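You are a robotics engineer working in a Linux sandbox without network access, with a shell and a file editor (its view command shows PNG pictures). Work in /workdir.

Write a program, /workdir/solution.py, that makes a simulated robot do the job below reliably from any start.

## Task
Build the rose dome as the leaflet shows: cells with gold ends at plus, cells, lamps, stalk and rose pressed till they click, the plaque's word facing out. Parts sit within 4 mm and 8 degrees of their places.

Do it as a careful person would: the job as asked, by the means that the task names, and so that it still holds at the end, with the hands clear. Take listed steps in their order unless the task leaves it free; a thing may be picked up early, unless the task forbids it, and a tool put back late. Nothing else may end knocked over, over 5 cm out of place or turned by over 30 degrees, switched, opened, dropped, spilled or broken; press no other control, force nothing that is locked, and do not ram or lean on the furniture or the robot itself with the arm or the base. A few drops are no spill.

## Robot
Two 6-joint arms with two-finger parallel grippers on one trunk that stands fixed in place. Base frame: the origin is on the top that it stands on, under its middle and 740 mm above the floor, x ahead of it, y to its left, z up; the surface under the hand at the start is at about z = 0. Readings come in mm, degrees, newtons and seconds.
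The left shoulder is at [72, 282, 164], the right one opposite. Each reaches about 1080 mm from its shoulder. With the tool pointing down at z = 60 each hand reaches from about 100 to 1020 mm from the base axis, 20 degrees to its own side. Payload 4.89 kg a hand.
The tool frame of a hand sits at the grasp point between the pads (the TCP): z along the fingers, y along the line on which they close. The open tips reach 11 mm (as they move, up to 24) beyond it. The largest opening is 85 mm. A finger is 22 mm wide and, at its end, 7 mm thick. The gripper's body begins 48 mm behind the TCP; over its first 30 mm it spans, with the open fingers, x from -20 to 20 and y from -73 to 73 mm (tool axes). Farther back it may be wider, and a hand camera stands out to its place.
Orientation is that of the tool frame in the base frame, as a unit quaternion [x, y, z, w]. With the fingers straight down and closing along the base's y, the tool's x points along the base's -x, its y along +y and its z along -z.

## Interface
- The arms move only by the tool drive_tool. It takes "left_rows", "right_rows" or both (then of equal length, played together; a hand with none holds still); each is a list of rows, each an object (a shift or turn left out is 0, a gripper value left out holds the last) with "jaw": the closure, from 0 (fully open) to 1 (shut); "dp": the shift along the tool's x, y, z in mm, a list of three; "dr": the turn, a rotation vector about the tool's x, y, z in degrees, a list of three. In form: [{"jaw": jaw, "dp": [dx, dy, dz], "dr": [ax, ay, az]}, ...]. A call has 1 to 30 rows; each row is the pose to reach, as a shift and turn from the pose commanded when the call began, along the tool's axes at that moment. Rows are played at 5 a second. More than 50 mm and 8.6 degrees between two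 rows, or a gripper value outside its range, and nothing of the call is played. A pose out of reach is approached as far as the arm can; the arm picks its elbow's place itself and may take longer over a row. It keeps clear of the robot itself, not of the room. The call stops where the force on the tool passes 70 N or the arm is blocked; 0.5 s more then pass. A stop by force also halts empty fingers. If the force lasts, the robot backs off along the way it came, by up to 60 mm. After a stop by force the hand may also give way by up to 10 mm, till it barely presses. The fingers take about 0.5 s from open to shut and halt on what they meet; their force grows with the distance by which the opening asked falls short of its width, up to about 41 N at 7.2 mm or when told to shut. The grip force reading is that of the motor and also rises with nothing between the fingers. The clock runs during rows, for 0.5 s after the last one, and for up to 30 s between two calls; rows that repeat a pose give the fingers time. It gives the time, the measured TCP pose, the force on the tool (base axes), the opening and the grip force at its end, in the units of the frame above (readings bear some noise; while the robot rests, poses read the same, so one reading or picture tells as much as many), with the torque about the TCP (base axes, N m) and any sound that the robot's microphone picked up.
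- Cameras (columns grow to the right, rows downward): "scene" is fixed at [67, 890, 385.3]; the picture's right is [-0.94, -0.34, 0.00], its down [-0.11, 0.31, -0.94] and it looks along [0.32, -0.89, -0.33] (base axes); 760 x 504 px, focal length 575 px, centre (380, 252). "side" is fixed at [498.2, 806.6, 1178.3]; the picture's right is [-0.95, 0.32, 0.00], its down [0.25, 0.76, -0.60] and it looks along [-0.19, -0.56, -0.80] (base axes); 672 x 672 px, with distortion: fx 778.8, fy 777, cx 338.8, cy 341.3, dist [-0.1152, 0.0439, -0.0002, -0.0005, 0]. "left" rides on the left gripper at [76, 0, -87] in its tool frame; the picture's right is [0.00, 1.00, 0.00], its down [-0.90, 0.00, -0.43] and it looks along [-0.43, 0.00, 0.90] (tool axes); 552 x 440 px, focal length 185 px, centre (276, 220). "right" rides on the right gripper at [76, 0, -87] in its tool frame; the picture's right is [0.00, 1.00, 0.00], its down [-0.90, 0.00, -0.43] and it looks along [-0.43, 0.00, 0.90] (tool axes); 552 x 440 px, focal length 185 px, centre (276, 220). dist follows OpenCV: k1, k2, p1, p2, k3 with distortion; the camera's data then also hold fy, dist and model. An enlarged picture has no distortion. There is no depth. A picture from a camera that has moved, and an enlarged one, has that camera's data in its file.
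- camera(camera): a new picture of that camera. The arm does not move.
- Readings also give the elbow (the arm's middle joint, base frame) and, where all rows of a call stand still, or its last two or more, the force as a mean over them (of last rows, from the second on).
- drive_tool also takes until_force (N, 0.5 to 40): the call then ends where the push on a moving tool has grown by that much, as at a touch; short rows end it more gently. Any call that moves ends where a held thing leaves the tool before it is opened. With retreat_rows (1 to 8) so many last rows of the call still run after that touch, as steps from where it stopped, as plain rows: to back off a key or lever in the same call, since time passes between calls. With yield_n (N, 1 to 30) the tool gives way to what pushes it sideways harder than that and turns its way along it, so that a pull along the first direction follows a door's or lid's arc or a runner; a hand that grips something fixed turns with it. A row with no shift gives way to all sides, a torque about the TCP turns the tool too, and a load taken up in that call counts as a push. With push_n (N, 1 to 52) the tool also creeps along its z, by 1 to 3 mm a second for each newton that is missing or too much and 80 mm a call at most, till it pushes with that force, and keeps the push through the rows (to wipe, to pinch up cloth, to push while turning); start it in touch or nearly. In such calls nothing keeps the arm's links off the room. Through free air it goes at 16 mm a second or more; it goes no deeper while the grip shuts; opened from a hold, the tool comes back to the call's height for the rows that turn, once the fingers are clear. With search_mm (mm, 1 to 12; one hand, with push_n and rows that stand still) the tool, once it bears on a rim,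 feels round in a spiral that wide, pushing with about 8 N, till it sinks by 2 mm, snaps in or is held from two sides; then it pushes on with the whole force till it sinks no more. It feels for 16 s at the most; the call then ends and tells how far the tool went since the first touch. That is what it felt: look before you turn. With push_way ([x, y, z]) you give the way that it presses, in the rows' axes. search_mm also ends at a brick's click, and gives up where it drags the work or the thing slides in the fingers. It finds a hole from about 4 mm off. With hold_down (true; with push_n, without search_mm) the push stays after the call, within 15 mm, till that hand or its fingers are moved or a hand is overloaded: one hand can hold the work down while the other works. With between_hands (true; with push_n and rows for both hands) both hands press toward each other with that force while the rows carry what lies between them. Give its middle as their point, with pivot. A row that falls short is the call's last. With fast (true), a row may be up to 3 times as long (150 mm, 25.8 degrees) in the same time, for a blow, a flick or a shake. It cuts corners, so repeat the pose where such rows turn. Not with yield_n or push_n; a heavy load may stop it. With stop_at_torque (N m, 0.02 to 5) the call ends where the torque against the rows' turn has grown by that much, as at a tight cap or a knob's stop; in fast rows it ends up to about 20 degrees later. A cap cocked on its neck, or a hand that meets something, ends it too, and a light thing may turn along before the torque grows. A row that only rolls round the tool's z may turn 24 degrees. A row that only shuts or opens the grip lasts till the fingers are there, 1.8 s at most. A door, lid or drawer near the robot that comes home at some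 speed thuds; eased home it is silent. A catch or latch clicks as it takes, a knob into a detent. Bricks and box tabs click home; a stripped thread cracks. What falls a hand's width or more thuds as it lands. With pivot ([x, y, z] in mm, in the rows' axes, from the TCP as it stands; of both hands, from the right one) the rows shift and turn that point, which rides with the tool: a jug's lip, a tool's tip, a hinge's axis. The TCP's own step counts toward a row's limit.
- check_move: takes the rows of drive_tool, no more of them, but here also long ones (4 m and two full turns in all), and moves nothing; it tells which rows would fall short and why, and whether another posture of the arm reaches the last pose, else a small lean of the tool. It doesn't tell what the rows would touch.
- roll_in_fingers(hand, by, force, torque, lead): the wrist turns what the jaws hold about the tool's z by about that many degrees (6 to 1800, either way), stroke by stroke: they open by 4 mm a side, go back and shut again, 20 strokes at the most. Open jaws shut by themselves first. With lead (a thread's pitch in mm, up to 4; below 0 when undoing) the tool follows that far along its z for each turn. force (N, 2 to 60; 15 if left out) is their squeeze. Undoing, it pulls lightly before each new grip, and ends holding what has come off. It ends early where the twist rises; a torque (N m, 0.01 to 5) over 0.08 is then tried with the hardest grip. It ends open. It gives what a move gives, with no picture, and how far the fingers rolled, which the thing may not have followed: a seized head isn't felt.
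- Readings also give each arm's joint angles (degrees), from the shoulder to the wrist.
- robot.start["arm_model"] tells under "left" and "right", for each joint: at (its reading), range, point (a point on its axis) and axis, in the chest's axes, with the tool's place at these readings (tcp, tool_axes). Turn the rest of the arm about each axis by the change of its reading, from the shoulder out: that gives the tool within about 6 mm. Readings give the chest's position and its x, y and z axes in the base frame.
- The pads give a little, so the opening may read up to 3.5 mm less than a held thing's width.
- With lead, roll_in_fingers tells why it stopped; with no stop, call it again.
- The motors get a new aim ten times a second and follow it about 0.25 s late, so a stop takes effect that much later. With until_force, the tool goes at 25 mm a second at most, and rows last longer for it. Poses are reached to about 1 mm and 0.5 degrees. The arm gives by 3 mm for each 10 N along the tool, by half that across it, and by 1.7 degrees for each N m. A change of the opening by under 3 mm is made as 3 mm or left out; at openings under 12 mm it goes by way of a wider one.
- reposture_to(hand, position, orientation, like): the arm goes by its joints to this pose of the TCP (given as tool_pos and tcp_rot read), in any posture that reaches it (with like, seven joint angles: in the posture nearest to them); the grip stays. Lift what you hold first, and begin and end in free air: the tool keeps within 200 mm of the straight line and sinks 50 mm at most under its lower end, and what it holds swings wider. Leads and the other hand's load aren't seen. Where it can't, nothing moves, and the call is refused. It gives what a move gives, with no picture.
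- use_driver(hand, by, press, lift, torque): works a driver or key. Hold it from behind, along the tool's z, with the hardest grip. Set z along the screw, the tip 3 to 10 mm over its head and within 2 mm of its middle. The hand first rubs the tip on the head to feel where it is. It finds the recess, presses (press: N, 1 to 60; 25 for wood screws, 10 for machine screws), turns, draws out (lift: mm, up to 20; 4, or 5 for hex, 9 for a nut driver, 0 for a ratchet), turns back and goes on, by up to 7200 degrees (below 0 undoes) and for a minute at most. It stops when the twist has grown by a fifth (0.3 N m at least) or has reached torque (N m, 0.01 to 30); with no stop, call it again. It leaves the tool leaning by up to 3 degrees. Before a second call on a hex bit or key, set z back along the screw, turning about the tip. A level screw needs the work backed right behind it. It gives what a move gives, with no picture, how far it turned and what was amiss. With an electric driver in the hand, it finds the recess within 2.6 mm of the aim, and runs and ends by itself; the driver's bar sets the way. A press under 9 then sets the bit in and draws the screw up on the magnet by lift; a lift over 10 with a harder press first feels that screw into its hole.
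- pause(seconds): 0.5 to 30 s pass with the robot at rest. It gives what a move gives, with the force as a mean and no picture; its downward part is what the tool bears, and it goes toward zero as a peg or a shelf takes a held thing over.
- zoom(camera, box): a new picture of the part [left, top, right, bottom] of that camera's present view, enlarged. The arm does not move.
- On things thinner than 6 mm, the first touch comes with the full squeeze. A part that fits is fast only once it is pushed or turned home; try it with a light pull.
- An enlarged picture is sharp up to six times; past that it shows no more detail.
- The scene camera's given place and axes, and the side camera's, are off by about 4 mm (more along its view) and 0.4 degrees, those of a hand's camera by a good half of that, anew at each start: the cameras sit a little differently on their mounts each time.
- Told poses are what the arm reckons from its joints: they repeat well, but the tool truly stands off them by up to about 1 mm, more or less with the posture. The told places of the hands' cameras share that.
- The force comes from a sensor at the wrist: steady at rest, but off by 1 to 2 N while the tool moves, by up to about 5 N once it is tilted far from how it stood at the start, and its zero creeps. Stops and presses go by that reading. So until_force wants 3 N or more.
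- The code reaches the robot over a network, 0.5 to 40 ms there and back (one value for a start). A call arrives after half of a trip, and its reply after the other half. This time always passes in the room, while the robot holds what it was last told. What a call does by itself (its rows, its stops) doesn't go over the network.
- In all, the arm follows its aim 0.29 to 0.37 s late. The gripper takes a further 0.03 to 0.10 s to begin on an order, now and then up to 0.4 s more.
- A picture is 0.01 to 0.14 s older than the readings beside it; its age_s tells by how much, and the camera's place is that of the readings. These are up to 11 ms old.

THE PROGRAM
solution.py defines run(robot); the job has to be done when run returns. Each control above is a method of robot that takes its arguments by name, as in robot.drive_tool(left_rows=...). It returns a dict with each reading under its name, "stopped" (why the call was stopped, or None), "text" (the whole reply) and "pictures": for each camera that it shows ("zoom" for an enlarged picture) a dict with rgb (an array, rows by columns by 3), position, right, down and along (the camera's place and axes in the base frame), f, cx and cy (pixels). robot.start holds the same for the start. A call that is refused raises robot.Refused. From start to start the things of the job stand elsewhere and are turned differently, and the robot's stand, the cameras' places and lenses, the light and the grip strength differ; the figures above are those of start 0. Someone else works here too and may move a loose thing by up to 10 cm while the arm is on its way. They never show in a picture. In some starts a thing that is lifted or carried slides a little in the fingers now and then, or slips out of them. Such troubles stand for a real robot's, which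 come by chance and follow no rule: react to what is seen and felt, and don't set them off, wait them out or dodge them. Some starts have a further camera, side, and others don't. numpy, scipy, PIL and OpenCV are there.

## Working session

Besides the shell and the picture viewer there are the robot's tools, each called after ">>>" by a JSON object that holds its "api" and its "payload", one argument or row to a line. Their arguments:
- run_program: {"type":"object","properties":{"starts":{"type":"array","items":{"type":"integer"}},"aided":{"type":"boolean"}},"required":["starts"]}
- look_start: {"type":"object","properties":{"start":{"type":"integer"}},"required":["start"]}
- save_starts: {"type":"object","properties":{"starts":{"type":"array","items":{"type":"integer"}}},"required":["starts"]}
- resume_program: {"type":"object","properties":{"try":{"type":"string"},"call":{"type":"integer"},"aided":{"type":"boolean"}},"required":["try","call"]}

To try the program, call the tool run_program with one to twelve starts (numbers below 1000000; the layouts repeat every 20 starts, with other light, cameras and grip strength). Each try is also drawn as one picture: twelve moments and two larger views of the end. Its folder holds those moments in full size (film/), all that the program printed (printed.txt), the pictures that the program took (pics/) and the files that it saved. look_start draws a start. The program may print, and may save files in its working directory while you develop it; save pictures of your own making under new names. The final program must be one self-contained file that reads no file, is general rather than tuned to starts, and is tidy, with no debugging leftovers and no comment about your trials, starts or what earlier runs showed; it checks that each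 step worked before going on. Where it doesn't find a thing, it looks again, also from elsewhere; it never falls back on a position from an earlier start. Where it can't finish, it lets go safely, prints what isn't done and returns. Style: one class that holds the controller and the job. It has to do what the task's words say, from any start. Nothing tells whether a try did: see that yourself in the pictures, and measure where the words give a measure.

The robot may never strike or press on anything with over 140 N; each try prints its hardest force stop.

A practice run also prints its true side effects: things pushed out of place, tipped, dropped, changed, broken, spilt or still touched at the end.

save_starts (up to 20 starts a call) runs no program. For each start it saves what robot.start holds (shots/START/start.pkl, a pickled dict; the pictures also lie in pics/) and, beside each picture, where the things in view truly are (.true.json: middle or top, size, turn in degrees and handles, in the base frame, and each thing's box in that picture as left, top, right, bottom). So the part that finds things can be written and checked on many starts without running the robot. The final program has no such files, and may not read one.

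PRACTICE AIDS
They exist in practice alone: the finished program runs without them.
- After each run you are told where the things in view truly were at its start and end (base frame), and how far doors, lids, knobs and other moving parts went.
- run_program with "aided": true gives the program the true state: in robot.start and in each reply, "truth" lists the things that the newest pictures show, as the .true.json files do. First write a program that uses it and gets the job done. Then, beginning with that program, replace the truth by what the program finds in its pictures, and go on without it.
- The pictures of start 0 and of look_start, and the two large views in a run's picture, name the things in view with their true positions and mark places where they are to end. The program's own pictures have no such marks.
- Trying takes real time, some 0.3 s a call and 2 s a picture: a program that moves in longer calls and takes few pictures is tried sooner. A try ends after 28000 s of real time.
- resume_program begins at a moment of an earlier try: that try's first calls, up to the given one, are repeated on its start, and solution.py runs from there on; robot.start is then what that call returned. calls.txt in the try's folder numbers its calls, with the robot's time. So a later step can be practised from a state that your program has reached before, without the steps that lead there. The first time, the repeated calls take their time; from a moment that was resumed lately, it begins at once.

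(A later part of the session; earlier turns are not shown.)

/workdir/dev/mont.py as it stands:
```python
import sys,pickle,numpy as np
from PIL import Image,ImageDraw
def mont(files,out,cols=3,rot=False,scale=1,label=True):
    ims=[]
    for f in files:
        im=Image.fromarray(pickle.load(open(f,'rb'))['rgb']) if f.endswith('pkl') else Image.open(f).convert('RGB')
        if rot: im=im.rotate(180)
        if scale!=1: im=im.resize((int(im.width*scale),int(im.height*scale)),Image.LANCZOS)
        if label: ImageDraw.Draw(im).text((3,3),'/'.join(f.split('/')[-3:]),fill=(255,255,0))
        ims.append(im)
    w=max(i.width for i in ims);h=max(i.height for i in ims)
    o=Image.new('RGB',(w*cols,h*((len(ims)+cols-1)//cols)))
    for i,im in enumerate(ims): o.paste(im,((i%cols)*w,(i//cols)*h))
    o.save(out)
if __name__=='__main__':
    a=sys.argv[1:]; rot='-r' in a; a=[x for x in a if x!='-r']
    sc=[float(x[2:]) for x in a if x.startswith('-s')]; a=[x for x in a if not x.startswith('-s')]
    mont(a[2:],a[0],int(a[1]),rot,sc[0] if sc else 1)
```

View /workdir/pics/m.png

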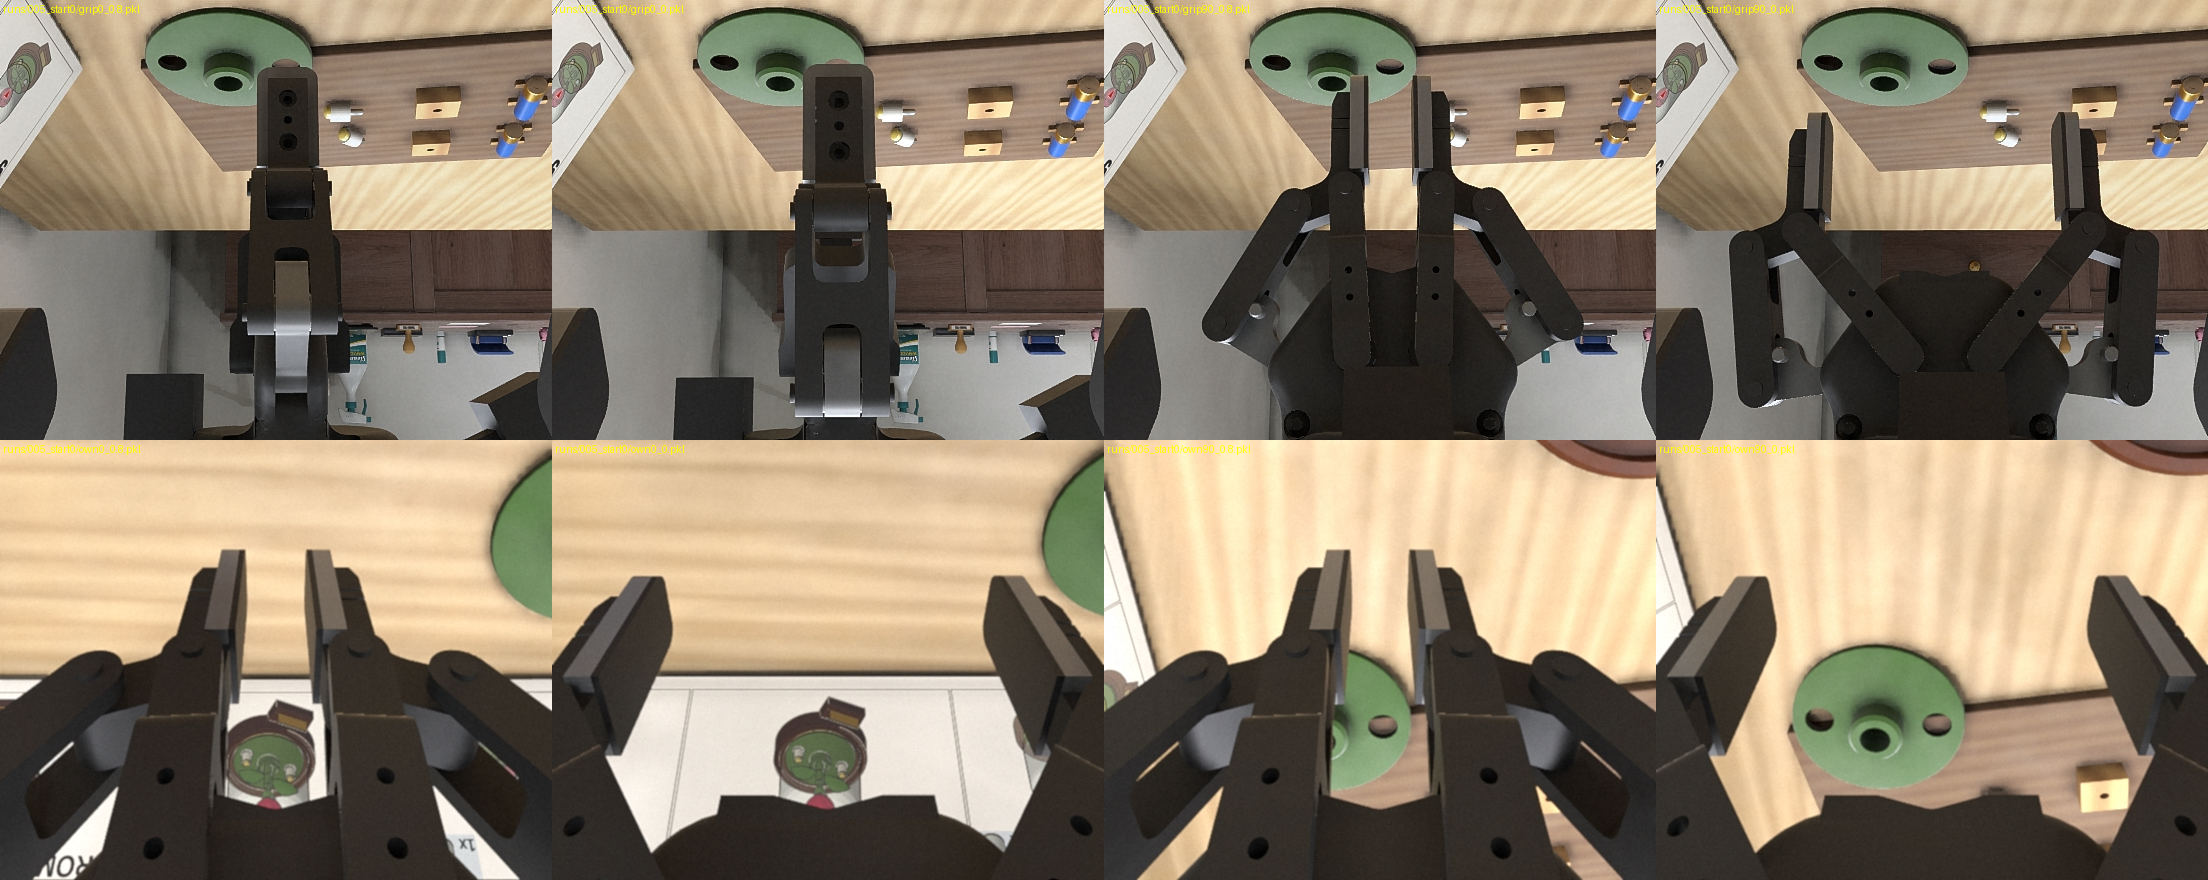

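```bash
cd /workdir; cat > dev/base1.py <<'E'
import numpy as np, cv2, pickle, time
from scipy.spatial.transform import Rotation as Rot
CAM_P=np.array([76.,0,-87]); CAM_R=np.array([[0,1,0],[-0.9026,0,-0.4305],[-0.4305,0,0.9026]]).T
Z=np.array([0,0,1.])
def down(yaw=0,pitch=0):
    return (Rot.from_euler('z',yaw,degrees=True)*Rot.from_euler('y',-pitch,degrees=True)*Rot.from_quat([0,1,0,0])).as_matrix()
def rz(a): return Rot.from_euler('z',a,degrees=True).as_matrix()
def reach(w): return np.interp(w,[0,9,17,25,34.4,51,68.5,85],[23.8,24.2,24.1,23.8,23,20.7,16.9,10.8])
def wrap(a,m=360): return (a+m/2)%m-m/2
class B:
    def __init__(s,robot):
        s.r=robot; s.last=robot.start; s.cmd={h:s.pose(h) for h in ('left','right')}; s.T={}; s.note(robot.start)
    def note(s,rep):
        names={}
        for t in rep.get('truth',[]): names.setdefault(t['name'],[]).append(t)
        s.T.update(names)
    def truth(s,*names):
        for c in ('left','right','side','scene'):
            try: rep=s.r.camera(camera=c)
            except Exception: continue
            s.note(rep)
            if all(any(n in t['name'] for t in rep['truth']) for n in names): break
        for n in names:
            for k,v in s.T.items():
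                if n in k: print('  TRUTH',k,[(t['centre'],t['yaw'],t['tilt'],t['foot_top_z']) for t in v])
    def pose(s,h):
        return np.array(s.last[h+'_tool_pos']),Rot.from_quat(s.last[h+'_tcp_rot']).as_matrix()
    def show(s,t,h):
        L=s.last; q,Q=s.pose(h); p,R=s.cmd[h]
        extra={k:v for k,v in L.items() if not k.startswith(('left_','right_','chest','left j','right j')) and k not in('text','pictures','time','truth','stopped')}
        print(t,h,'t%.1f'%L['time'],q,'err',np.round(q-p,1),'%.1f'%np.degrees(Rot.from_matrix(Q.T@R).magnitude()),'F',L[h+'_contact_force'],'w',L[h+'_width'],L[h+'_finger_force'],(L['stopped'] or '')[:150],extra or '')
    def move(s,h,p,R=None,jaw=None,step=40,rest=1,**kw):
        p0,R0=s.cmd[h]
        if R is None: R=R0
        p=np.array(p,float)
        dp=R0.T@(p-p0); dr=Rot.from_matrix(R0.T@R).as_rotvec(degrees=True)
        n=int(max(1,np.ceil(np.linalg.norm(dp)/step),np.ceil(np.linalg.norm(dr)/8)))
        if n+rest>30:
            s.move(h,(p0+p)/2,R0@Rot.from_rotvec(dr/2,degrees=True).as_matrix(),jaw,step,0,**kw)
            if s.last['stopped']: return s.last
            return s.move(h,p,R,jaw,step,rest,**kw)
        rows=[dict(dp=list(dp*(i+1)/n),dr=list(dr*(i+1)/n)) for i in range(n)]
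        rows+=[dict(rows[-1]) for _ in range(rest)]
        if jaw is not None:
            for r in rows: r['jaw']=float(jaw)
        s.last=s.r.drive_tool(**{h+'_rows':rows},**kw)
        s.cmd[h]=(p,R)
        if s.last['stopped'] or 'push_n' in kw:
            q,Q=s.pose(h)
            if 'lies on the row' in (s.last['stopped'] or ''):
                d=p-p0; t=(q-p0)@d/(d@d); s.cmd[h]=(p0+t*d,R0@Rot.from_rotvec(dr*t,degrees=True).as_matrix())
            else: s.cmd[h]=(q,Q)
        s.show('move',h)
        return s.last
    def by(s,h,d,**kw): return s.move(h,s.cmd[h][0]+np.array(d,float),**kw)
    def jaw(s,h,w):
        s.last=s.r.drive_tool(**{h+'_rows':[dict(jaw=float(np.clip(1-w/85,0,1)))]*3}); s.show('jaw %s'%w,h)
    def pause(s,h,t=.5):
        s.last=s.r.pause(seconds=t); s.show('pause',h)
    def campose(s,h,c,R):
        return s.move(h,np.array(c)-R@CAM_P,R)
    def save(s,name,pic):
        pickle.dump(pic,open(f'{name}.pkl','wb'))
    def zoomat(s,h,P,size,name):
        p,R=s.pose(h); d=(R@CAM_R).T@(np.array(P)-p-R@CAM_P)
        u=276+185*d[0]/d[2]; v=220+185*d[1]/d[2]; w=185*size/d[2]/2
        rep=s.r.zoom(camera=h,box=[int(max(0,u-w)),int(max(0,v-w*.8)),int(min(552,u+w)),int(min(440,v+w*.8))]); s.note(rep)
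        s.save(name,rep['pictures']['zoom'])
    def own(s,h,name,size=70,z=25):
        p,R=s.pose(h); s.zoomat(h,p+R[:,2]*z,size,name)
    def look(b,h,P,dist,elev,az):
        R=down(az,64.5-elev); b.campose(h,np.array(P)-R@CAM_R[:,2]*dist,R)
    def base(s):
        t=s.T['dome base'][0]; R=rz(t['yaw']); return np.array(t['centre'])*[1,1,0]+R@[0,13.5,0],R,t['yaw']
E
cat dev/base1.py > solution.py; cat >> solution.py <<'E'
def run(robot):
    b=B(robot); h='left'
    o,RB,yb=b.base(); print(o)
    cells=list(b.T['battery cell'])
    b.move('right',[400,-236,300])
    b.look('right',o+[0,0,20],260,35,90)
    for i,(c,side) in enumerate(zip(cells,(1,-1))):
        P=np.array(c['centre']); R=down(c['yaw']+(0 if i==0 else 0))
        b.move(h,[380,330,200],R,jaw=1-30/85)
        b.move(h,P+[0,0,70],R)
        b.move(h,P+[0,0,24-3],R,step=15)
        b.jaw(h,0)
        b.by(h,[0,0,80])
        b.own(h,f'c{i}_held',90)
        S=o+RB@[0,27.6*side,0]; R=down(yb)
        b.move(h,S+[0,0,100],R)
        b.move(h,S+[0,0,55],R,rest=3)
        b.own(h,f'c{i}_above',110)
        b.move(h,S+[0,0,28],R,step=2,until_force=6); b.pause(h)
        b.own(h,f'c{i}_touch',110); b.zoomat('right',S+[0,0,20],90,f'c{i}_touch_r'); b.truth('cell')
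        if i==0:
            for k in range(4):
                b.by(h,[0,0,-2.5],step=1); print(b.last['text'][-300:] if 'click' in b.last['text'] else '')
            b.truth('cell')
        b.jaw(h,18)
        b.by(h,[0,0,40],step=10)
        b.own(h,f'c{i}_rel',110,45); b.truth('cell','base')
        b.jaw(h,0)
        b.move(h,S+[0,0,25],R,step=2,until_force=6); b.pause(h)
        for k in range(7):
            b.by(h,[0,0,-2],step=1)
            if b.last['left_contact_force'][2]>45: break
        b.move(h,S+[0,0,100],R)
        b.own(h,f'c{i}_end',110,65); b.truth('cell','base')
E
```

```text
(no output)
```

>>> {"api": "run_program", "payload": {
  "starts": [0],
  "aided": true
}}

```text
start 0: the program ran to its end; ended at 86 s after 69 calls; force stops 0; side effects: none; picture: runs/006_start0/film.png
truly, at the start (base frame, mm): dome base middle [279.0, 19.0, 15.0], turned -63.0 degrees; moss deck middle [434.0, 261.0, 16.0], turned -2.0 degrees; rose leaf collar middle [355.0, -336.0, 17.0], turned -135.0 degrees; brass plaque middle [255.0, -270.0, 22.0], turned -90.0 degrees; clear dome middle [494.0, -249.0, 88.0], turned -31.0 degrees; battery cell middle [212.0, 399.0, 15.0], turned -81.0 degrees; battery cell middle [226.0, 310.0, 15.0], turned -81.0 degrees; lamp plug middle [342.0, 391.0, 15.0], turned 46.0 degrees; lamp plug middle [354.0, 335.0, 15.0], turned 91.0 degrees; rose stalk middle [335.0, -155.0, 48.0], turned -90.0 degrees; velvet rose head middle [224.0, -167.0, 35.0], turned 142.0 degrees; rose dome trimmings board middle [360.0, -230.0, 11.0], turned -90.0 degrees; rose dome leaflet middle [629.0, 70.0, 133.0], turned -90.0 degrees; rose dome parts board middle [327.0, 371.0, 10.0], turned -81.0 degrees
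truly, at the end (base frame, mm): dome base middle [279.0, 19.0, 15.0], turned -63.0 degrees; moss deck middle [434.0, 261.0, 16.0], turned -2.0 degrees; rose leaf collar middle [355.0, -336.0, 17.0], turned -135.0 degrees; brass plaque middle [255.0, -270.0, 22.0], turned -90.0 degrees; clear dome middle [494.0, -249.0, 88.0], turned -31.0 degrees; battery cell middle [212.0, 399.0, 15.0], turned -81.0 degrees; battery cell middle [226.0, 310.0, 15.0], turned -81.0 degrees; lamp plug middle [342.0, 391.0, 15.0], turned 46.0 degrees; lamp plug middle [354.0, 335.0, 15.0], turned 91.0 degrees; rose stalk middle [335.0, -155.0, 48.0], turned -90.0 degrees; velvet rose head middle [224.0, -167.0, 35.0], turned 142.0 degrees; rose dome trimmings board middle [360.0, -230.0, 11.0], turned -90.0 degrees; rose dome leaflet middle [629.0, 70.0, 133.0], turned -90.0 degrees; rose dome parts board middle [327.0, 371.0, 10.0], turned -81.0 degrees
1.8 [271.5 291.7 165.5] err [ 45.5 -18.3  80.5] 0.1 F [-0.4, 0.1, 0.9] w 30.0 0.1  
move left t53.4 [271.  291.5 116.3] err [ 45.  -18.5  80.3] 0.1 F [-0.5, 0.0, 0.6] w 30.0 0.1  
jaw 0 left t54.9 [270.9 291.5 116.3] err [ 44.9 -18.5  80.3] 0.1 F [-0.4, -0.1, 0.5] w 0.0 32.9  
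move left t56.1 [271.4 291.7 196.4] err [ 45.4 -18.3  80.4] 0.1 F [-0.9, 0.0, -0.6] w 0.0 33.3  
move left t58.5 [311.2  -6.2 180.1] err [ 44.8 -18.8  80.1] 0.3 F [-0.7, 0.2, 0.7] w 0.0 33.1  
move left t60.1 [311.4  -6.2 135.9] err [ 45.  -18.8  80.9] 0.3 F [-0.5, -0.1, 0.6] w 0.0 32.6  
move left t63.8 [311.4  -6.1 107.8] err [ 45.  -18.7  79.8] 0.3 F [-0.2, 0.5, 1.3] w 0.0 33.4  
pause left t64.8 [311.4  -6.1 107.9] err [ 45.  -18.7  79.9] 0.3 F [-0.3, 0.6, 1.2] w 0.0 32.9  
  TRUTH battery cell [([212.0, 399.0, 15.0], -81.0, 11, [7.0, 23.0]), ([226.0, 310.0, 15.0], -81.0, 11, [7.0, 23.0])]
jaw 18 left t66.3 [311.4  -6.1 107.9] err [ 45.  -18.7  79.9] 0.3 F [-0.2, 0.5, 1.0] w 18.1 0.0  
move left t68.0 [311.8  -5.9 148.3] err [ 45.4 -18.5  80.3] 0.3 F [-0.1, 0.0, -0.4] w 18.1 0.1  
  TRUTH battery cell [([212.0, 399.0, 15.0], -81.0, 11, [7.0, 23.0]), ([226.0, 310.0, 15.0], -81.0, 11, [7.0, 23.0])]
  TRUTH dome base [([279.0, 19.0, 15.0], -63.0, 0, [0.0, 30.0])]
jaw 0 left t69.4 [311.8  -6.  148.3] err [ 45.4 -18.6  80.3] 0.3 F [0.0, -0.2, -0.3] w 0.0 33.4  
move left t74.7 [311.6  -6.1 105.5] err [ 45.2 -18.7  80.5] 0.3 F [0.0, 0.8, 1.8] w 0.0 32.8  
pause left t75.7 [311.6  -6.  105.5] err [ 45.2 -18.6  80.5] 0.3 F [-0.2, 0.7, 1.5] w 0.0 33.1  
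move left t76.9 [311.8  -6.3 103.1] err [ 45.4 -18.9  80.1] 0.3 F [0.4, 0.0, 0.3] w 0.0 33.2  
move left t78.1 [311.5  -6.3 101.2] err [ 45.1 -18.9  80.2] 0.3 F [0.5, -0.2, -0.4] w 0.0 32.7  
move left t79.3 [311.5  -6.3  99.1] err [ 45.1 -18.9  80.1] 0.3 F [-0.4, 0.0, 1.0] w 0.0 32.7  
move left t80.6 [311.7  -6.1  96.9] err [ 45.3 -18.7  79.9] 0.3 F [-0.1, -0.3, 0.9] w 0.0 32.4  
move left t81.8 [311.5  -6.3  95.1] err [ 45.1 -18.9  80.1] 0.3 F [-0.4, 0.3, 0.6] w 0.0 32.6  
move left t83.0 [311.5  -6.3  93. ] err [ 45.1 -18.9  80. ] 0.3 F [-0.5, -0.2, 0.4] w 0.0 32.3  
move left t84.2 [311.4  -6.3  90.9] err [ 45.  -18.9  79.9] 0.3 F [-0.4, 0.3, 0.3] w 0.0 33.0  
move left t85.7 [311.8  -5.8 180.5] err [ 45.4 -18.4  80.5] 0.3 F [-0.6, 0.2, 0.0] w 0.0 32.6  
  TRUTH battery cell [([212.0, 399.0, 15.0], -81.0, 11, [7.0, 23.0]), ([226.0, 310.0, 15.0], -81.0, 11, [7.0, 23.0])]
  TRUTH dome base [([279.0, 19.0, 15.0], -63.0, 0, [0.0, 30.0])]
```

```bash
cd /workdir; R=$(ls -d runs/* | tail -1); cat $R/printed.txt | cut -c1-260 | grep -v '^$'; python3 dev/mont.py pics/m.png 4 $R/c?_{held,above,touch,touch_r,rel,end}.pkl
```

```text
[291.02858808  25.12887175   0.        ]
move right t1.5 [ 399.7 -235.8  299.8] err [-0.3  0.2 -0.2] 0.1 F [0.6, 0.0, -0.7] w 85.1 0.1  
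move right t4.7 [290.8 -78.9 130.5] err [-0.2 -0.  -0.3] 0.3 F [1.1, -0.3, 0.0] w 85.1 0.1  
move left t7.7 [379.8 330.8 200.2] err [-0.2  0.8  0.2] 0.2 F [-0.3, -0.2, -0.2] w 30.0 0.0  
move left t9.3 [256.9 380.8 115.7] err [ 44.9 -18.2  30.7] 0.2 F [-0.3, -0.5, 1.0] w 30.0 0.1  {'left hand out of reach, approached as far as the arm can': "row 5 (row 5: the arm would meet the robot's body; short by 22.0 mm and 0.0 degrees)"}
move left t10.2 [257.1 380.9 116. ] err [ 45.1 -18.1  80. ] 0.1 F [-0.2, -0.6, 1.1] w 30.0 0.0  {'left hand out of reach, approached as far as the arm can': "row 1 (row 1: the arm would meet the robot's body; short by 12.0 mm and 0.0 degrees)"}
jaw 0 left t11.6 [257.1 380.9 116. ] err [ 45.1 -18.1  80. ] 0.1 F [0.0, -0.7, 0.9] w 0.0 31.0  
move left t12.8 [257.2 380.8 196. ] err [ 45.2 -18.2  80. ] 0.1 F [-0.4, 0.1, 0.3] w 0.0 31.0  
move left t15.7 [360.4  18.7 180.4] err [ 44.8 -19.   80.4] 0.2 F [-0.7, 0.2, 0.5] w 0.0 31.9  
move left t17.3 [360.4  19.1 135.4] err [ 44.8 -18.6  80.4] 0.2 F [0.6, 0.1, 0.8] w 0.0 31.2  
move left t20.9 [360.5  19.1 107.7] err [ 44.9 -18.6  79.7] 0.2 F [-0.5, -0.1, 0.4] w 0.0 31.2  
pause left t22.0 [360.5  19.1 107.8] err [ 44.9 -18.6  79.8] 0.2 F [-0.4, 0.4, 0.4] w 0.0 31.4  
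  TRUTH battery cell [([212.0, 399.0, 15.0], -81.0, 11, [7.0, 23.0]), ([226.0, 310.0, 15.0], -81.0, 11, [7.0, 23.0])]
move left t23.5 [360.5  19.  106.1] err [ 44.9 -18.7  80.6] 0.2 F [-0.5, 0.6, 0.8] w 0.0 31.5  
move left t24.9 [360.5  19.  103.9] err [ 44.9 -18.7  80.9] 0.2 F [-0.7, -0.3, 1.0] w 0.0 31.0  
move left t26.3 [360.5  19.  100.7] err [ 44.9 -18.7  80.2] 0.2 F [0.2, -0.3, 1.0] w 0.0 31.8  
move left t27.7 [360.6  19.   98.9] err [ 45.  -18.7  80.9] 0.2 F [0.3, -0.1, 0.8] w 0.0 31.5  
  TRUTH battery cell [([212.0, 399.0, 15.0], -81.0, 11, [7.0, 23.0]), ([226.0, 310.0, 15.0], -81.0, 11, [7.0, 23.0])]
jaw 18 left t29.2 [360.6  19.   98.9] err [ 45.  -18.7  80.9] 0.2 F [0.0, -0.1, 0.9] w 18.1 0.1  
move left t30.8 [360.2  19.1 138.5] err [ 44.6 -18.6  80.5] 0.2 F [-0.7, -0.3, -0.2] w 18.1 0.0  
  TRUTH battery cell [([212.0, 399.0, 15.0], -81.0, 11, [7.0, 23.0]), ([226.0, 310.0, 15.0], -81.0, 11, [7.0, 23.0])]
  TRUTH dome base [([279.0, 19.0, 15.0], -63.0, 0, [0.0, 30.0])]
jaw 0 left t32.3 [360.2  19.1 138.4] err [ 44.6 -18.6  80.4] 0.2 F [-0.9, -0.3, -0.4] w 0.0 32.9  
move left t36.5 [360.5  19.2 105.4] err [ 44.9 -18.5  80.4] 0.2 F [-1.0, 0.1, 0.6] w 0.0 32.8  
pause left t37.5 [360.4  19.2 105.4] err [ 44.8 -18.5  80.4] 0.2 F [-0.8, 0.3, 0.7] w 0.0 33.7  
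move left t38.8 [360.4  19.1 103.7] err [ 44.8 -18.6  80.7] 0.2 F [-0.5, 0.3, 0.9] w 0.0 32.8  
move left t40.0 [360.7  19.3 101.5] err [ 45.1 -18.4  80.5] 0.2 F [0.1, -0.4, 0.5] w 0.0 33.0  
move left t41.2 [360.5  19.1  99. ] err [ 44.9 -18.6  80. ] 0.2 F [0.1, -1.1, 1.2] w 0.0 32.9  
move left t42.4 [360.6  19.1  97.1] err [ 45.  -18.6  80.1] 0.2 F [-0.7, -0.2, -0.1] w 0.0 33.7  
move left t43.6 [360.6  19.3  95.2] err [ 45.  -18.4  80.2] 0.2 F [-0.4, -0.6, 0.8] w 0.0 32.8  
move left t44.9 [360.5  19.1  93.2] err [ 44.9 -18.6  80.2] 0.2 F [-1.1, 0.2, -0.4] w 0.0 32.6  
move left t46.1 [360.6  19.2  91.1] err [ 45.  -18.5  80.1] 0.2 F [-0.6, -0.5, 0.0] w 0.0 32.5  
move left t47.5 [360.3  19.2 180.3] err [ 44.7 -18.5  80.3] 0.2 F [-0.4, -0.2, 0.2] w 0.0 32.6  
  TRUTH battery cell [([212.0, 399.0, 15.0], -81.0, 11, [7.0, 23.0]), ([226.0, 310.0, 15.0], -81.0, 11, [7.0, 23.0])]
  TRUTH dome base [([279.0, 19.0, 15.0], -63.0, 0, [0.0, 30.0])]
move left t50.0 [424.7 311.6 279.9] err [ 44.7 -18.4  79.9] 0.3 F [-0.6, -0.5, 0.4] w 30.0 0.0  
move left t51.8 [271.5 291.7 165.5] err [ 45.5 -18.3  80.5] 0.1 F [-0.4, 0.1, 0.9] w 30.0 0.1  
move left t53.4 [271.  291.5 116.3] err [ 45.  -18.5  80.3] 0.1 F [-0.5, 0.0, 0.6] w 30.0 0.1  
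jaw 0 left t54.9 [270.9 291.5 116.3] err [ 44.9 -18.5  80.3] 0.1 F [-0.4, -0.1, 0.5] w 0.0 32.9  
move left t56.1 [271.4 291.7 196.4] err [ 45.4 -18.3  80.4] 0.1 F [-0.9, 0.0, -0.6] w 0.0 33.3  
move left t58.5 [311.2  -6.2 180.1] err [ 44.8 -18.8  80.1] 0.3 F [-0.7, 0.2, 0.7] w 0.0 33.1  
move left t60.1 [311.4  -6.2 135.9] err [ 45.  -18.8  80.9] 0.3 F [-0.5, -0.1, 0.6] w 0.0 32.6  
move left t63.8 [311.4  -6.1 107.8] err [ 45.  -18.7  79.8] 0.3 F [-0.2, 0.5, 1.3] w 0.0 33.4  
pause left t64.8 [311.4  -6.1 107.9] err [ 45.  -18.7  79.9] 0.3 F [-0.3, 0.6, 1.2] w 0.0 32.9  
  TRUTH battery cell [([212.0, 399.0, 15.0], -81.0, 11, [7.0, 23.0]), ([226.0, 310.0, 15.0], -81.0, 11, [7.0, 23.0])]
jaw 18 left t66.3 [311.4  -6.1 107.9] err [ 45.  -18.7  79.9] 0.3 F [-0.2, 0.5, 1.0] w 18.1 0.0  
move left t68.0 [311.8  -5.9 148.3] err [ 45.4 -18.5  80.3] 0.3 F [-0.1, 0.0, -0.4] w 18.1 0.1  
  TRUTH battery cell [([212.0, 399.0, 15.0], -81.0, 11, [7.0, 23.0]), ([226.0, 310.0, 15.0], -81.0, 11, [7.0, 23.0])]
  TRUTH dome base [([279.0, 19.0, 15.0], -63.0, 0, [0.0, 30.0])]
jaw 0 left t69.4 [311.8  -6.  148.3] err [ 45.4 -18.6  80.3] 0.3 F [0.0, -0.2, -0.3] w 0.0 33.4  
move left t74.7 [311.6  -6.1 105.5] err [ 45.2 -18.7  80.5] 0.3 F [0.0, 0.8, 1.8] w 0.0 32.8  
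pause left t75.7 [311.6  -6.  105.5] err [ 45.2 -18.6  80.5] 0.3 F [-0.2, 0.7, 1.5] w 0.0 33.1  
move left t76.9 [311.8  -6.3 103.1] err [ 45.4 -18.9  80.1] 0.3 F [0.4, 0.0, 0.3] w 0.0 33.2  
move left t78.1 [311.5  -6.3 101.2] err [ 45.1 -18.9  80.2] 0.3 F [0.5, -0.2, -0.4] w 0.0 32.7  
move left t79.3 [311.5  -6.3  99.1] err [ 45.1 -18.9  80.1] 0.3 F [-0.4, 0.0, 1.0] w 0.0 32.7  
move left t80.6 [311.7  -6.1  96.9] err [ 45.3 -18.7  79.9] 0.3 F [-0.1, -0.3, 0.9] w 0.0 32.4  
move left t81.8 [311.5  -6.3  95.1] err [ 45.1 -18.9  80.1] 0.3 F [-0.4, 0.3, 0.6] w 0.0 32.6  
move left t83.0 [311.5  -6.3  93. ] err [ 45.1 -18.9  80. ] 0.3 F [-0.5, -0.2, 0.4] w 0.0 32.3  
move left t84.2 [311.4  -6.3  90.9] err [ 45.  -18.9  79.9] 0.3 F [-0.4, 0.3, 0.3] w 0.0 33.0  
move left t85.7 [311.8  -5.8 180.5] err [ 45.4 -18.4  80.5] 0.3 F [-0.6, 0.2, 0.0] w 0.0 32.6  
  TRUTH battery cell [([212.0, 399.0, 15.0], -81.0, 11, [7.0, 23.0]), ([226.0, 310.0, 15.0], -81.0, 11, [7.0, 23.0])]
  TRUTH dome base [([279.0, 19.0, 15.0], -63.0, 0, [0.0, 30.0])]
```

View /workdir/pics/m.png

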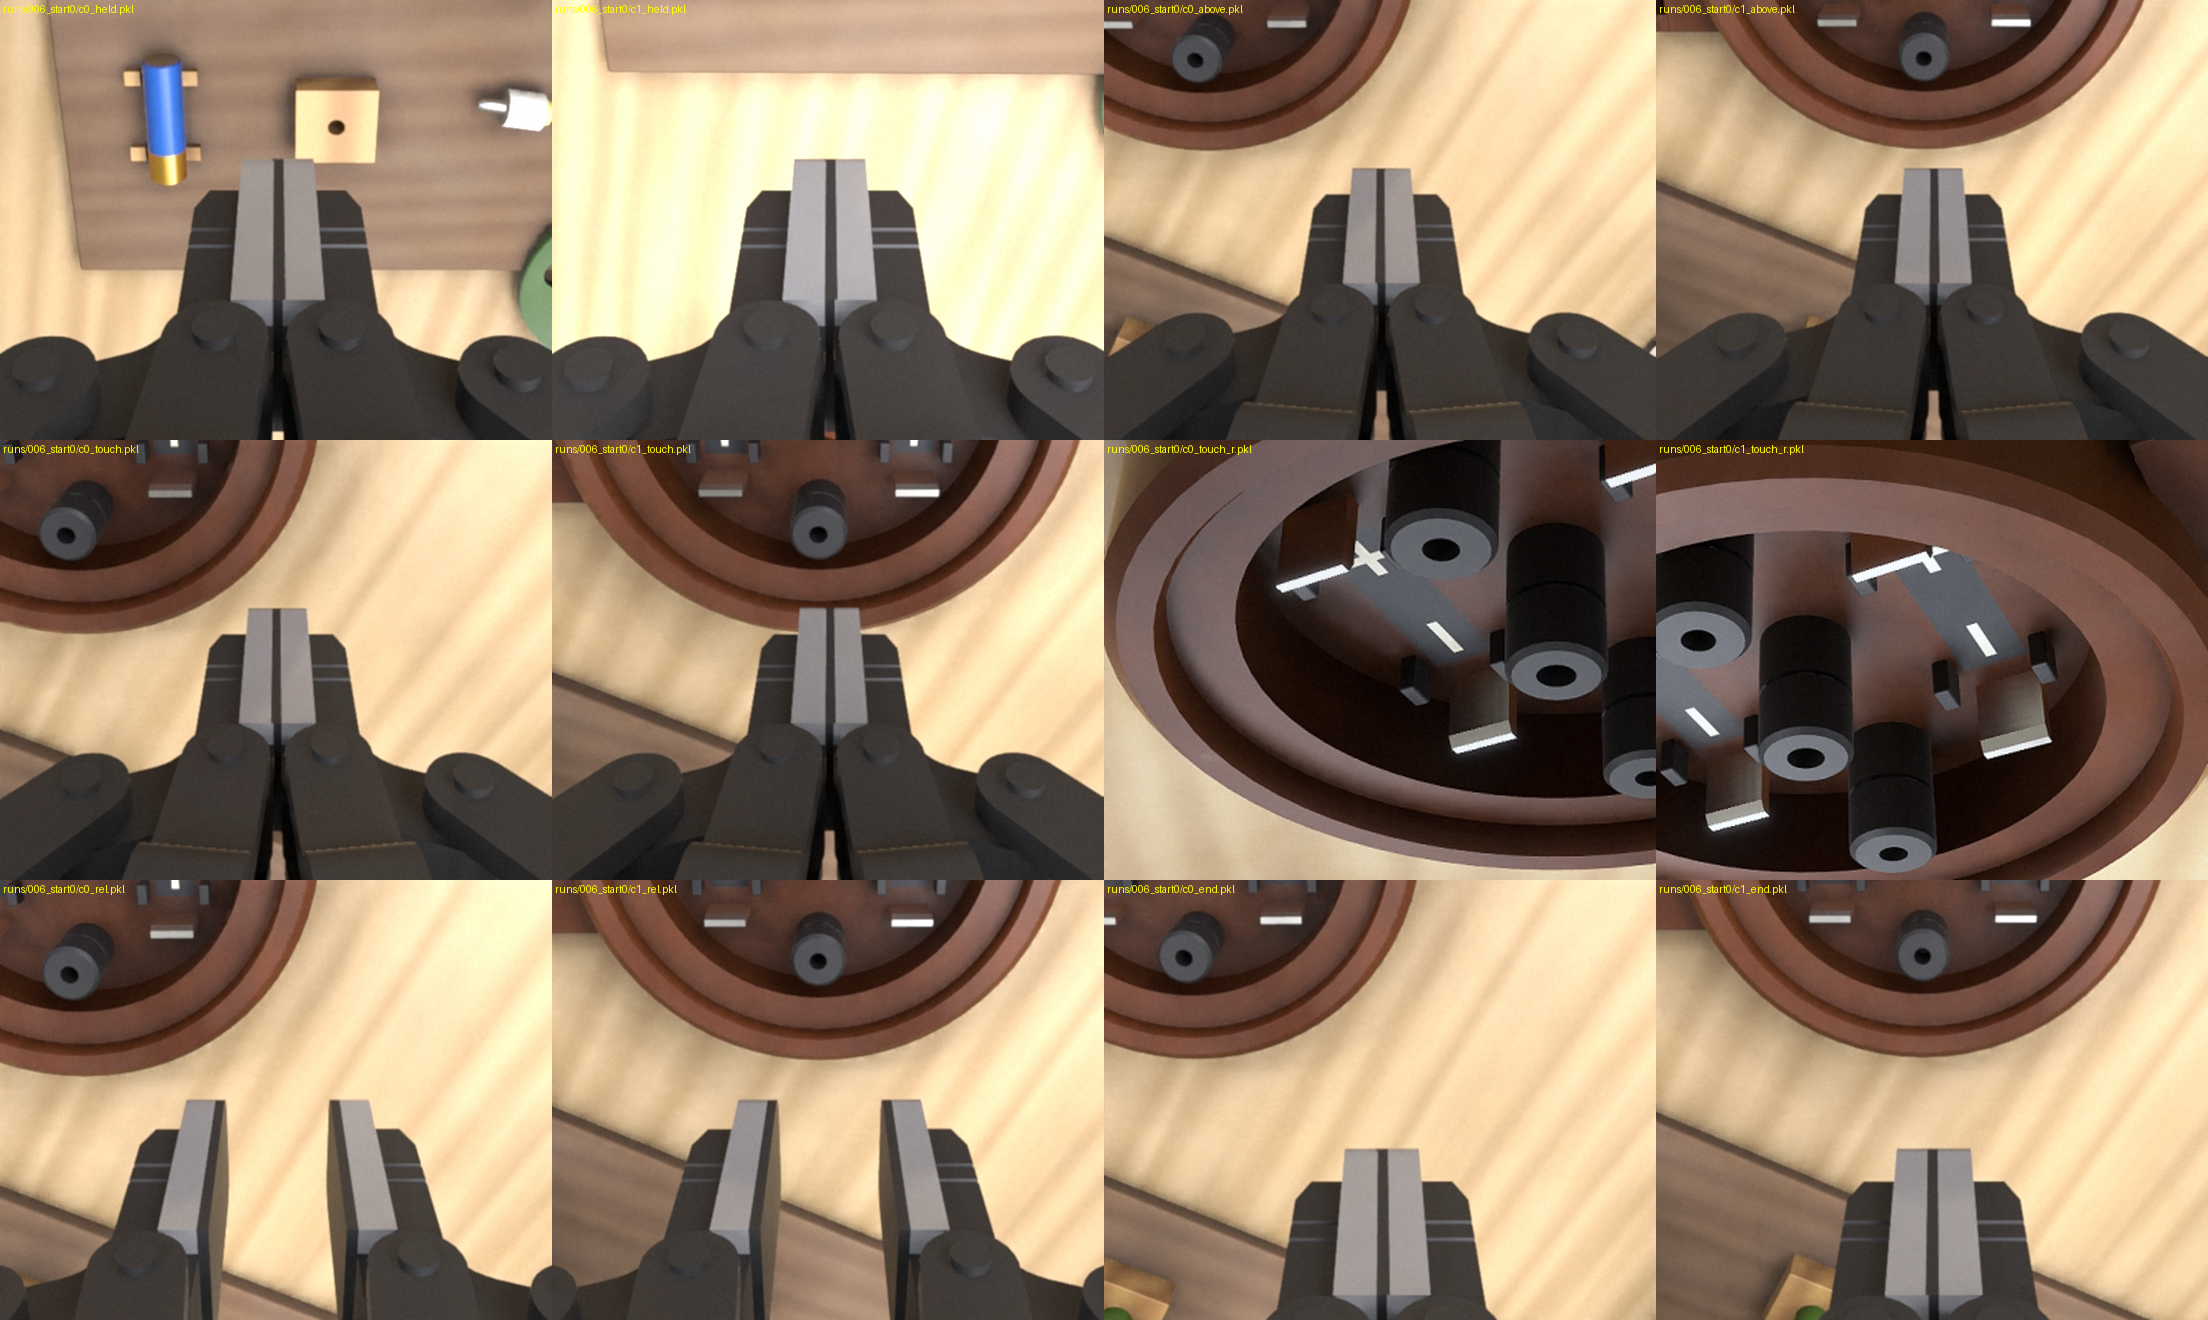

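```bash
cd /workdir; python3 - <<'E'
import re
s=open('dev/base1.py').read()
s=s.replace("if s.last['stopped'] or 'push_n' in kw:","if s.last['stopped'] or 'push_n' in kw or 'out of reach' in s.last['text']:")
s+='''    def check(s,h,poses):
        p0,R0=s.cmd[h]
        rows=[dict(dp=list(R0.T@(np.array(p)-p0)),dr=list(Rot.from_matrix(R0.T@R).as_rotvec(degrees=True))) for p,R in poses]
        return s.r.check_move(**{h+'_rows':rows})['text']
'''
open('dev/base1.py','w').write(s)
E
cat dev/base1.py > solution.py; cat >> solution.py <<'E'
def run(robot):
    b=B(robot)
    out=open('out.txt','w')
    b.move('right',[450,-500,300]); b.move('left',[400,200,250])
    for h,other,sg in (('left','right',1),('right','left',-1)):
        b.move(other,[450,-500*sg,300]); b.move(h,[400,200*sg,250])
        for yaw in (0,90*sg,-90*sg):
            print(h,yaw,'x=80..260',file=out)
            for y in (480,440,400,360,320,280,240,200,160,120,60,0,-60,-120,-180,-240):
                line=''
                for x in range(260,79,-20):
                    t=b.check(h,[([350,y*sg,150],down(yaw)),([x,y*sg,150],down(yaw)),([x,y*sg,36],down(yaw))])
                    line=('.' if 'every' in t else 'X')+line
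                    if line.startswith('XX'): break
                print('%5d %10s'%(y*sg,line),t[-150:] if 'every' not in t else '',file=out)
    out.close()
E
```

```text
(no output)
```

>>> {"api": "run_program", "payload": {
  "starts": [0],
  "aided": true
}}

```text
start 0: the program ran to its end; ended at 23 s after 558 calls; force stops 0; side effects: none; picture: runs/007_start0/film.png
truly, at the start (base frame, mm): dome base middle [279.0, 19.0, 15.0], turned -63.0 degrees; moss deck middle [434.0, 261.0, 16.0], turned -2.0 degrees; rose leaf collar middle [355.0, -336.0, 17.0], turned -135.0 degrees; brass plaque middle [255.0, -270.0, 22.0], turned -90.0 degrees; clear dome middle [494.0, -249.0, 88.0], turned -31.0 degrees; battery cell middle [212.0, 399.0, 15.0], turned -81.0 degrees; battery cell middle [226.0, 310.0, 15.0], turned -81.0 degrees; lamp plug middle [342.0, 391.0, 15.0], turned 46.0 degrees; lamp plug middle [354.0, 335.0, 15.0], turned 91.0 degrees; rose stalk middle [335.0, -155.0, 48.0], turned -90.0 degrees; velvet rose head middle [224.0, -167.0, 35.0], turned 142.0 degrees; rose dome trimmings board middle [360.0, -230.0, 11.0], turned -90.0 degrees; rose dome leaflet middle [629.0, 70.0, 133.0], turned -90.0 degrees; rose dome parts board middle [327.0, 371.0, 10.0], turned -81.0 degrees
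truly, at the end (base frame, mm): dome base middle [279.0, 19.0, 15.0], turned -63.0 degrees; moss deck middle [434.0, 261.0, 16.0], turned -2.0 degrees; rose leaf collar middle [355.0, -336.0, 17.0], turned -135.0 degrees; brass plaque middle [255.0, -270.0, 22.0], turned -90.0 degrees; clear dome middle [494.0, -249.0, 88.0], turned -31.0 degrees; battery cell middle [212.0, 399.0, 15.0], turned -81.0 degrees; battery cell middle [226.0, 310.0, 15.0], turned -81.0 degrees; lamp plug middle [342.0, 391.0, 15.0], turned 46.0 degrees; lamp plug middle [354.0, 335.0, 15.0], turned 91.0 degrees; rose stalk middle [335.0, -155.0, 48.0], turned -90.0 degrees; velvet rose head middle [224.0, -167.0, 35.0], turned 142.0 degrees; rose dome trimmings board middle [360.0, -230.0, 11.0], turned -90.0 degrees; rose dome parts board middle [327.0, 371.0, 10.0], turned -81.0 degrees; rose dome leaflet middle [629.0, 70.0, 133.0], turned -90.0 degrees
move right t2.3 [ 449.4 -500.7  300.4] err [-0.6 -0.7  0.4] 0.0 F [0.9, 0.3, -0.9] w 85.1 0.1  
move left t4.7 [399.8 199.9 250.2] err [-0.2 -0.1  0.2] 0.0 F [0.0, -0.1, -0.2] w 85.1 0.0  
move right t5.7 [ 449.6 -500.4  300.4] err [-0.4 -0.4  0.4] 0.0 F [0.7, 0.4, -0.8] w 85.1 0.0  
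move left t6.8 [400.1 200.  250.2] err [0.1 0.  0.2] 0.0 F [0.0, 0.1, -0.3] w 85.1 0.1  
move left t14.8 [449.4 500.4 299.9] err [-0.6  0.4 -0.1] 0.1 F [-0.6, -0.5, -0.7] w 85.1 0.0  
move right t17.2 [ 399.5 -199.8  250.3] err [-0.5  0.2  0.3] 0.1 F [0.3, -0.4, -0.2] w 85.1 0.1
```

```bash
cd /workdir; R=$(ls -d runs/* | tail -1); cut -c1-17 $R/out.txt | pr -6 -t -l 17 -w 120; cut -c18- $R/out.txt | sed 's/[0-9.]\+/N/g' | sort | uniq -c | sort -rn | head -12
```

```text
left 0 x=80..260    left 90 x=80..260	left -90 x=80..26   right 0 x=80..260	right -90 x=80..2   right 90 x=80..26
  480	      XX      480	  XX	  480	      XX     -480	  XX	 -480	      XX     -480	  XX
  440	      XX      440	  XX	  440	      XX     -440	  XX	 -440	      XX     -440	  XX
  400	      XX      400	  XX	  400	      XX     -400	  XX	 -400	      XX     -400	  XX
  360	      XX      360	  XX	  360	      XX     -360	  XX	 -360	      XX     -360	  XX
  320	      XX      320	  XX	  320	      XX     -320	  XX	 -320	      XX     -320	  XX
  280	     XX.      280	 XX.	  280	     XX.     -280	 XX.	 -280	     XX.     -280	 XX.
  240	   XX...      240      XX...	  240	   XX...     -240      XX...	 -240	   XX...     -240      XX...
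  200	XX......      200   XX......	  200	XX......     -200   XX......	 -200	XX......     -200   XX......
  160 ..........      160 ..........	  160 ..........     -160 ..........	 -160 ..........     -160 ..........
  120 ..........      120 ..........	  120 ..........     -120 ..........	 -120 ..........     -120 ..........
   60 ..........       60 ..........	   60 ..........      -60 ..........	  -60 ..........      -60 ..........
    0 XX........    	0 XX........	    0 XX........    	0 XX........	    0 XX........    	0 XX........
  -60 ..........      -60 ..........	  -60 ..........       60 ..........	   60 ..........       60 ..........
 -120 ..........     -120    XX.....	 -120 ..........      120 ..........	  120	 XX.....      120 ..........
 -180	   XX...     -180	XX..	 -180	  XX....      180      XX...	  180	    XX..      180     XX....
 -240	      XX     -240	  XX	 -240	      XX      240	  XX	  240	      XX      240	  XX
     34 N mm and N degrees; no clear posture reaches the last pose from here; it does with the tool turned by [N, N, N] degrees about the base axes)
     31 
     11 N mm and N degrees; no clear posture reaches the last pose from here; it does with the tool turned by [-N, N, N] degrees about the base axes)
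      9  mm and N degrees; no clear posture reaches the last pose from here; it does with the tool turned by [-N, N, N] degrees about the base axes)
      4 uld fall short: row N (row N: the arm would meet the robot's body; short by N mm and N degrees; no clear posture reaches the last pose from here)
      4 mm and N degrees; no clear posture reaches the last pose from here; it does with the tool turned by [-N, -N, N] degrees about the base axes)
      4 N mm and N degrees; no clear posture reaches the last pose from here; it does with the tool turned by [N, -N, N] degrees about the base axes)
      3 N
      2 would fall short: row N (row N: the arm would meet the other arm; short by N mm and N degrees; another posture of the arm reaches the last pose)
```

```bash
cd /workdir; cat dev/base1.py > solution.py; cat >> solution.py <<'E'
def run(robot):
    b=B(robot); b.show=lambda *a:None
    out=open('out.txt','w')
    def lean(yaw,about_axis,across,flip):
        # lean about the part's long axis, then about its cross axis
        return rz(yaw)@Rot.from_euler('x',about_axis,degrees=True).as_matrix()@Rot.from_euler('y',across,degrees=True).as_matrix()@down(180*flip)
    b.move('right',[450,-500,300]); b.move('left',[400,200,250],jaw=.7)
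    h='left'
    for P,yaw in (([212,399,13],-81),([205,367,13],-92),([251,335,13],-90)):
      for flip in (0,1):
        res=[]
        for across in (-15,0,15,30):
            got=None
            for a in range(0,44,3):
                R=lean(yaw,a,across,flip); p=np.array(P)-R[:,2]*24
                t=b.check(h,[([380,250,200],down(45 if flip else -45)),(p-R[:,2]*50,R),(p,R)])
                if 'every' in t: got=a; break
            res.append((across,got))
        print(P,flip,res,np.round(R[:,2],2),file=out)
    b.move('left',[450,500,300]); b.move('right',[400,-200,250],jaw=.7); h='right'
    for P,yaw in (([205,-370,26],-90),([182,-312,26],-94),([255,-270,26],-90)):
      for flip in (0,1):
        res=[]
        for sg in (1,-1):
            got=None
            for a in range(0,64,4):
                R=lean(yaw,0,a*sg,flip); p=np.array(P)-R[:,2]*24
                t=b.check(h,[([380,-250,200],down(45 if flip else -45)),(p+[0,0,40],R),(p,R)])
                if 'every' in t: got=a*sg; break
            res.append(got)
        print(P,flip,res,file=out)
    for P in ([103,-229,35],[95,-63,35],[134,-238,35]):
        print(P,b.check(h,[(np.array(P)+[100,100,80],down(0)),(np.array(P)+[0,0,20],down(0))]),file=out)
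    b.move('right',[450,-500,300],down(0)); b.move('left',[400,300,500],down(0))
    print(b.check('right',[([400,0,150],down(45)),([212,399,100],down(99)),([212,399,37],down(99))]),file=out)
    out.close()
E
```

```text
(no output)
```

>>> {"api": "run_program", "payload": {
  "starts": [0],
  "aided": true
}}

```text
start 0: the program ran to its end; ended at 23 s after 414 calls; force stops 0; side effects: none; picture: runs/008_start0/film.png
truly, at the start (base frame, mm): dome base middle [279.0, 19.0, 15.0], turned -63.0 degrees; moss deck middle [434.0, 261.0, 16.0], turned -2.0 degrees; rose leaf collar middle [355.0, -336.0, 17.0], turned -135.0 degrees; brass plaque middle [255.0, -270.0, 22.0], turned -90.0 degrees; clear dome middle [494.0, -249.0, 88.0], turned -31.0 degrees; battery cell middle [212.0, 399.0, 15.0], turned -81.0 degrees; battery cell middle [226.0, 310.0, 15.0], turned -81.0 degrees; lamp plug middle [342.0, 391.0, 15.0], turned 46.0 degrees; lamp plug middle [354.0, 335.0, 15.0], turned 91.0 degrees; rose stalk middle [335.0, -155.0, 48.0], turned -90.0 degrees; velvet rose head middle [224.0, -167.0, 35.0], turned 142.0 degrees; rose dome trimmings board middle [360.0, -230.0, 11.0], turned -90.0 degrees; rose dome leaflet middle [629.0, 70.0, 133.0], turned -90.0 degrees; rose dome parts board middle [327.0, 371.0, 10.0], turned -81.0 degrees
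truly, at the end (base frame, mm): dome base middle [279.0, 19.0, 15.0], turned -63.0 degrees; moss deck middle [434.0, 261.0, 16.0], turned -2.0 degrees; rose leaf collar middle [355.0, -336.0, 17.0], turned -135.0 degrees; brass plaque middle [255.0, -270.0, 22.0], turned -90.0 degrees; clear dome middle [494.0, -249.0, 88.0], turned -31.0 degrees; battery cell middle [212.0, 399.0, 15.0], turned -81.0 degrees; battery cell middle [226.0, 310.0, 15.0], turned -81.0 degrees; lamp plug middle [342.0, 391.0, 15.0], turned 46.0 degrees; lamp plug middle [354.0, 335.0, 15.0], turned 91.0 degrees; rose stalk middle [335.0, -155.0, 48.0], turned -90.0 degrees; velvet rose head middle [224.0, -167.0, 35.0], turned 142.0 degrees; rose dome trimmings board middle [360.0, -230.0, 11.0], turned -90.0 degrees
```

```bash
cd /workdir; R=$(ls -d runs/* | tail -1); cat $R/out.txt
```

```text
[212, 399, 13] 0 [(-15, None), (0, None), (15, None), (30, None)] [ 0.49  0.58 -0.64]
[212, 399, 13] 1 [(-15, None), (0, None), (15, None), (30, None)] [ 0.49  0.58 -0.64]
[205, 367, 13] 0 [(-15, None), (0, None), (15, None), (30, None)] [ 0.6   0.48 -0.64]
[205, 367, 13] 1 [(-15, None), (0, None), (15, None), (30, None)] [ 0.6   0.48 -0.64]
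[251, 335, 13] 0 [(-15, None), (0, None), (15, 0), (30, 0)] [-0.    0.5  -0.87]
[251, 335, 13] 1 [(-15, None), (0, None), (15, 0), (30, 0)] [-0.    0.5  -0.87]
[205, -370, 26] 0 [None, -36]
[205, -370, 26] 1 [None, -36]
[182, -312, 26] 0 [None, -20]
[182, -312, 26] 1 [None, -20]
[255, -270, 26] 0 [0, 0]
[255, -270, 26] 1 [0, 0]
[103, -229, 35] right hand would fall short: row 2 (row 2: the arm would meet the robot's body; short by 22.0 mm and 0.0 degrees; no clear posture reaches the last pose from here; it does with the tool turned by [-15.0, 0.0, 0.0] degrees about the base axes)
[95, -63, 35] every row is in reach
[134, -238, 35] right hand would fall short: row 2 (row 2: the arm would meet the robot's body; short by 28.0 mm and 0.0 degrees; no clear posture reaches the last pose from here; it does with the tool turned by [-15.0, 0.0, 0.0] degrees about the base axes)
every row is in reach
```

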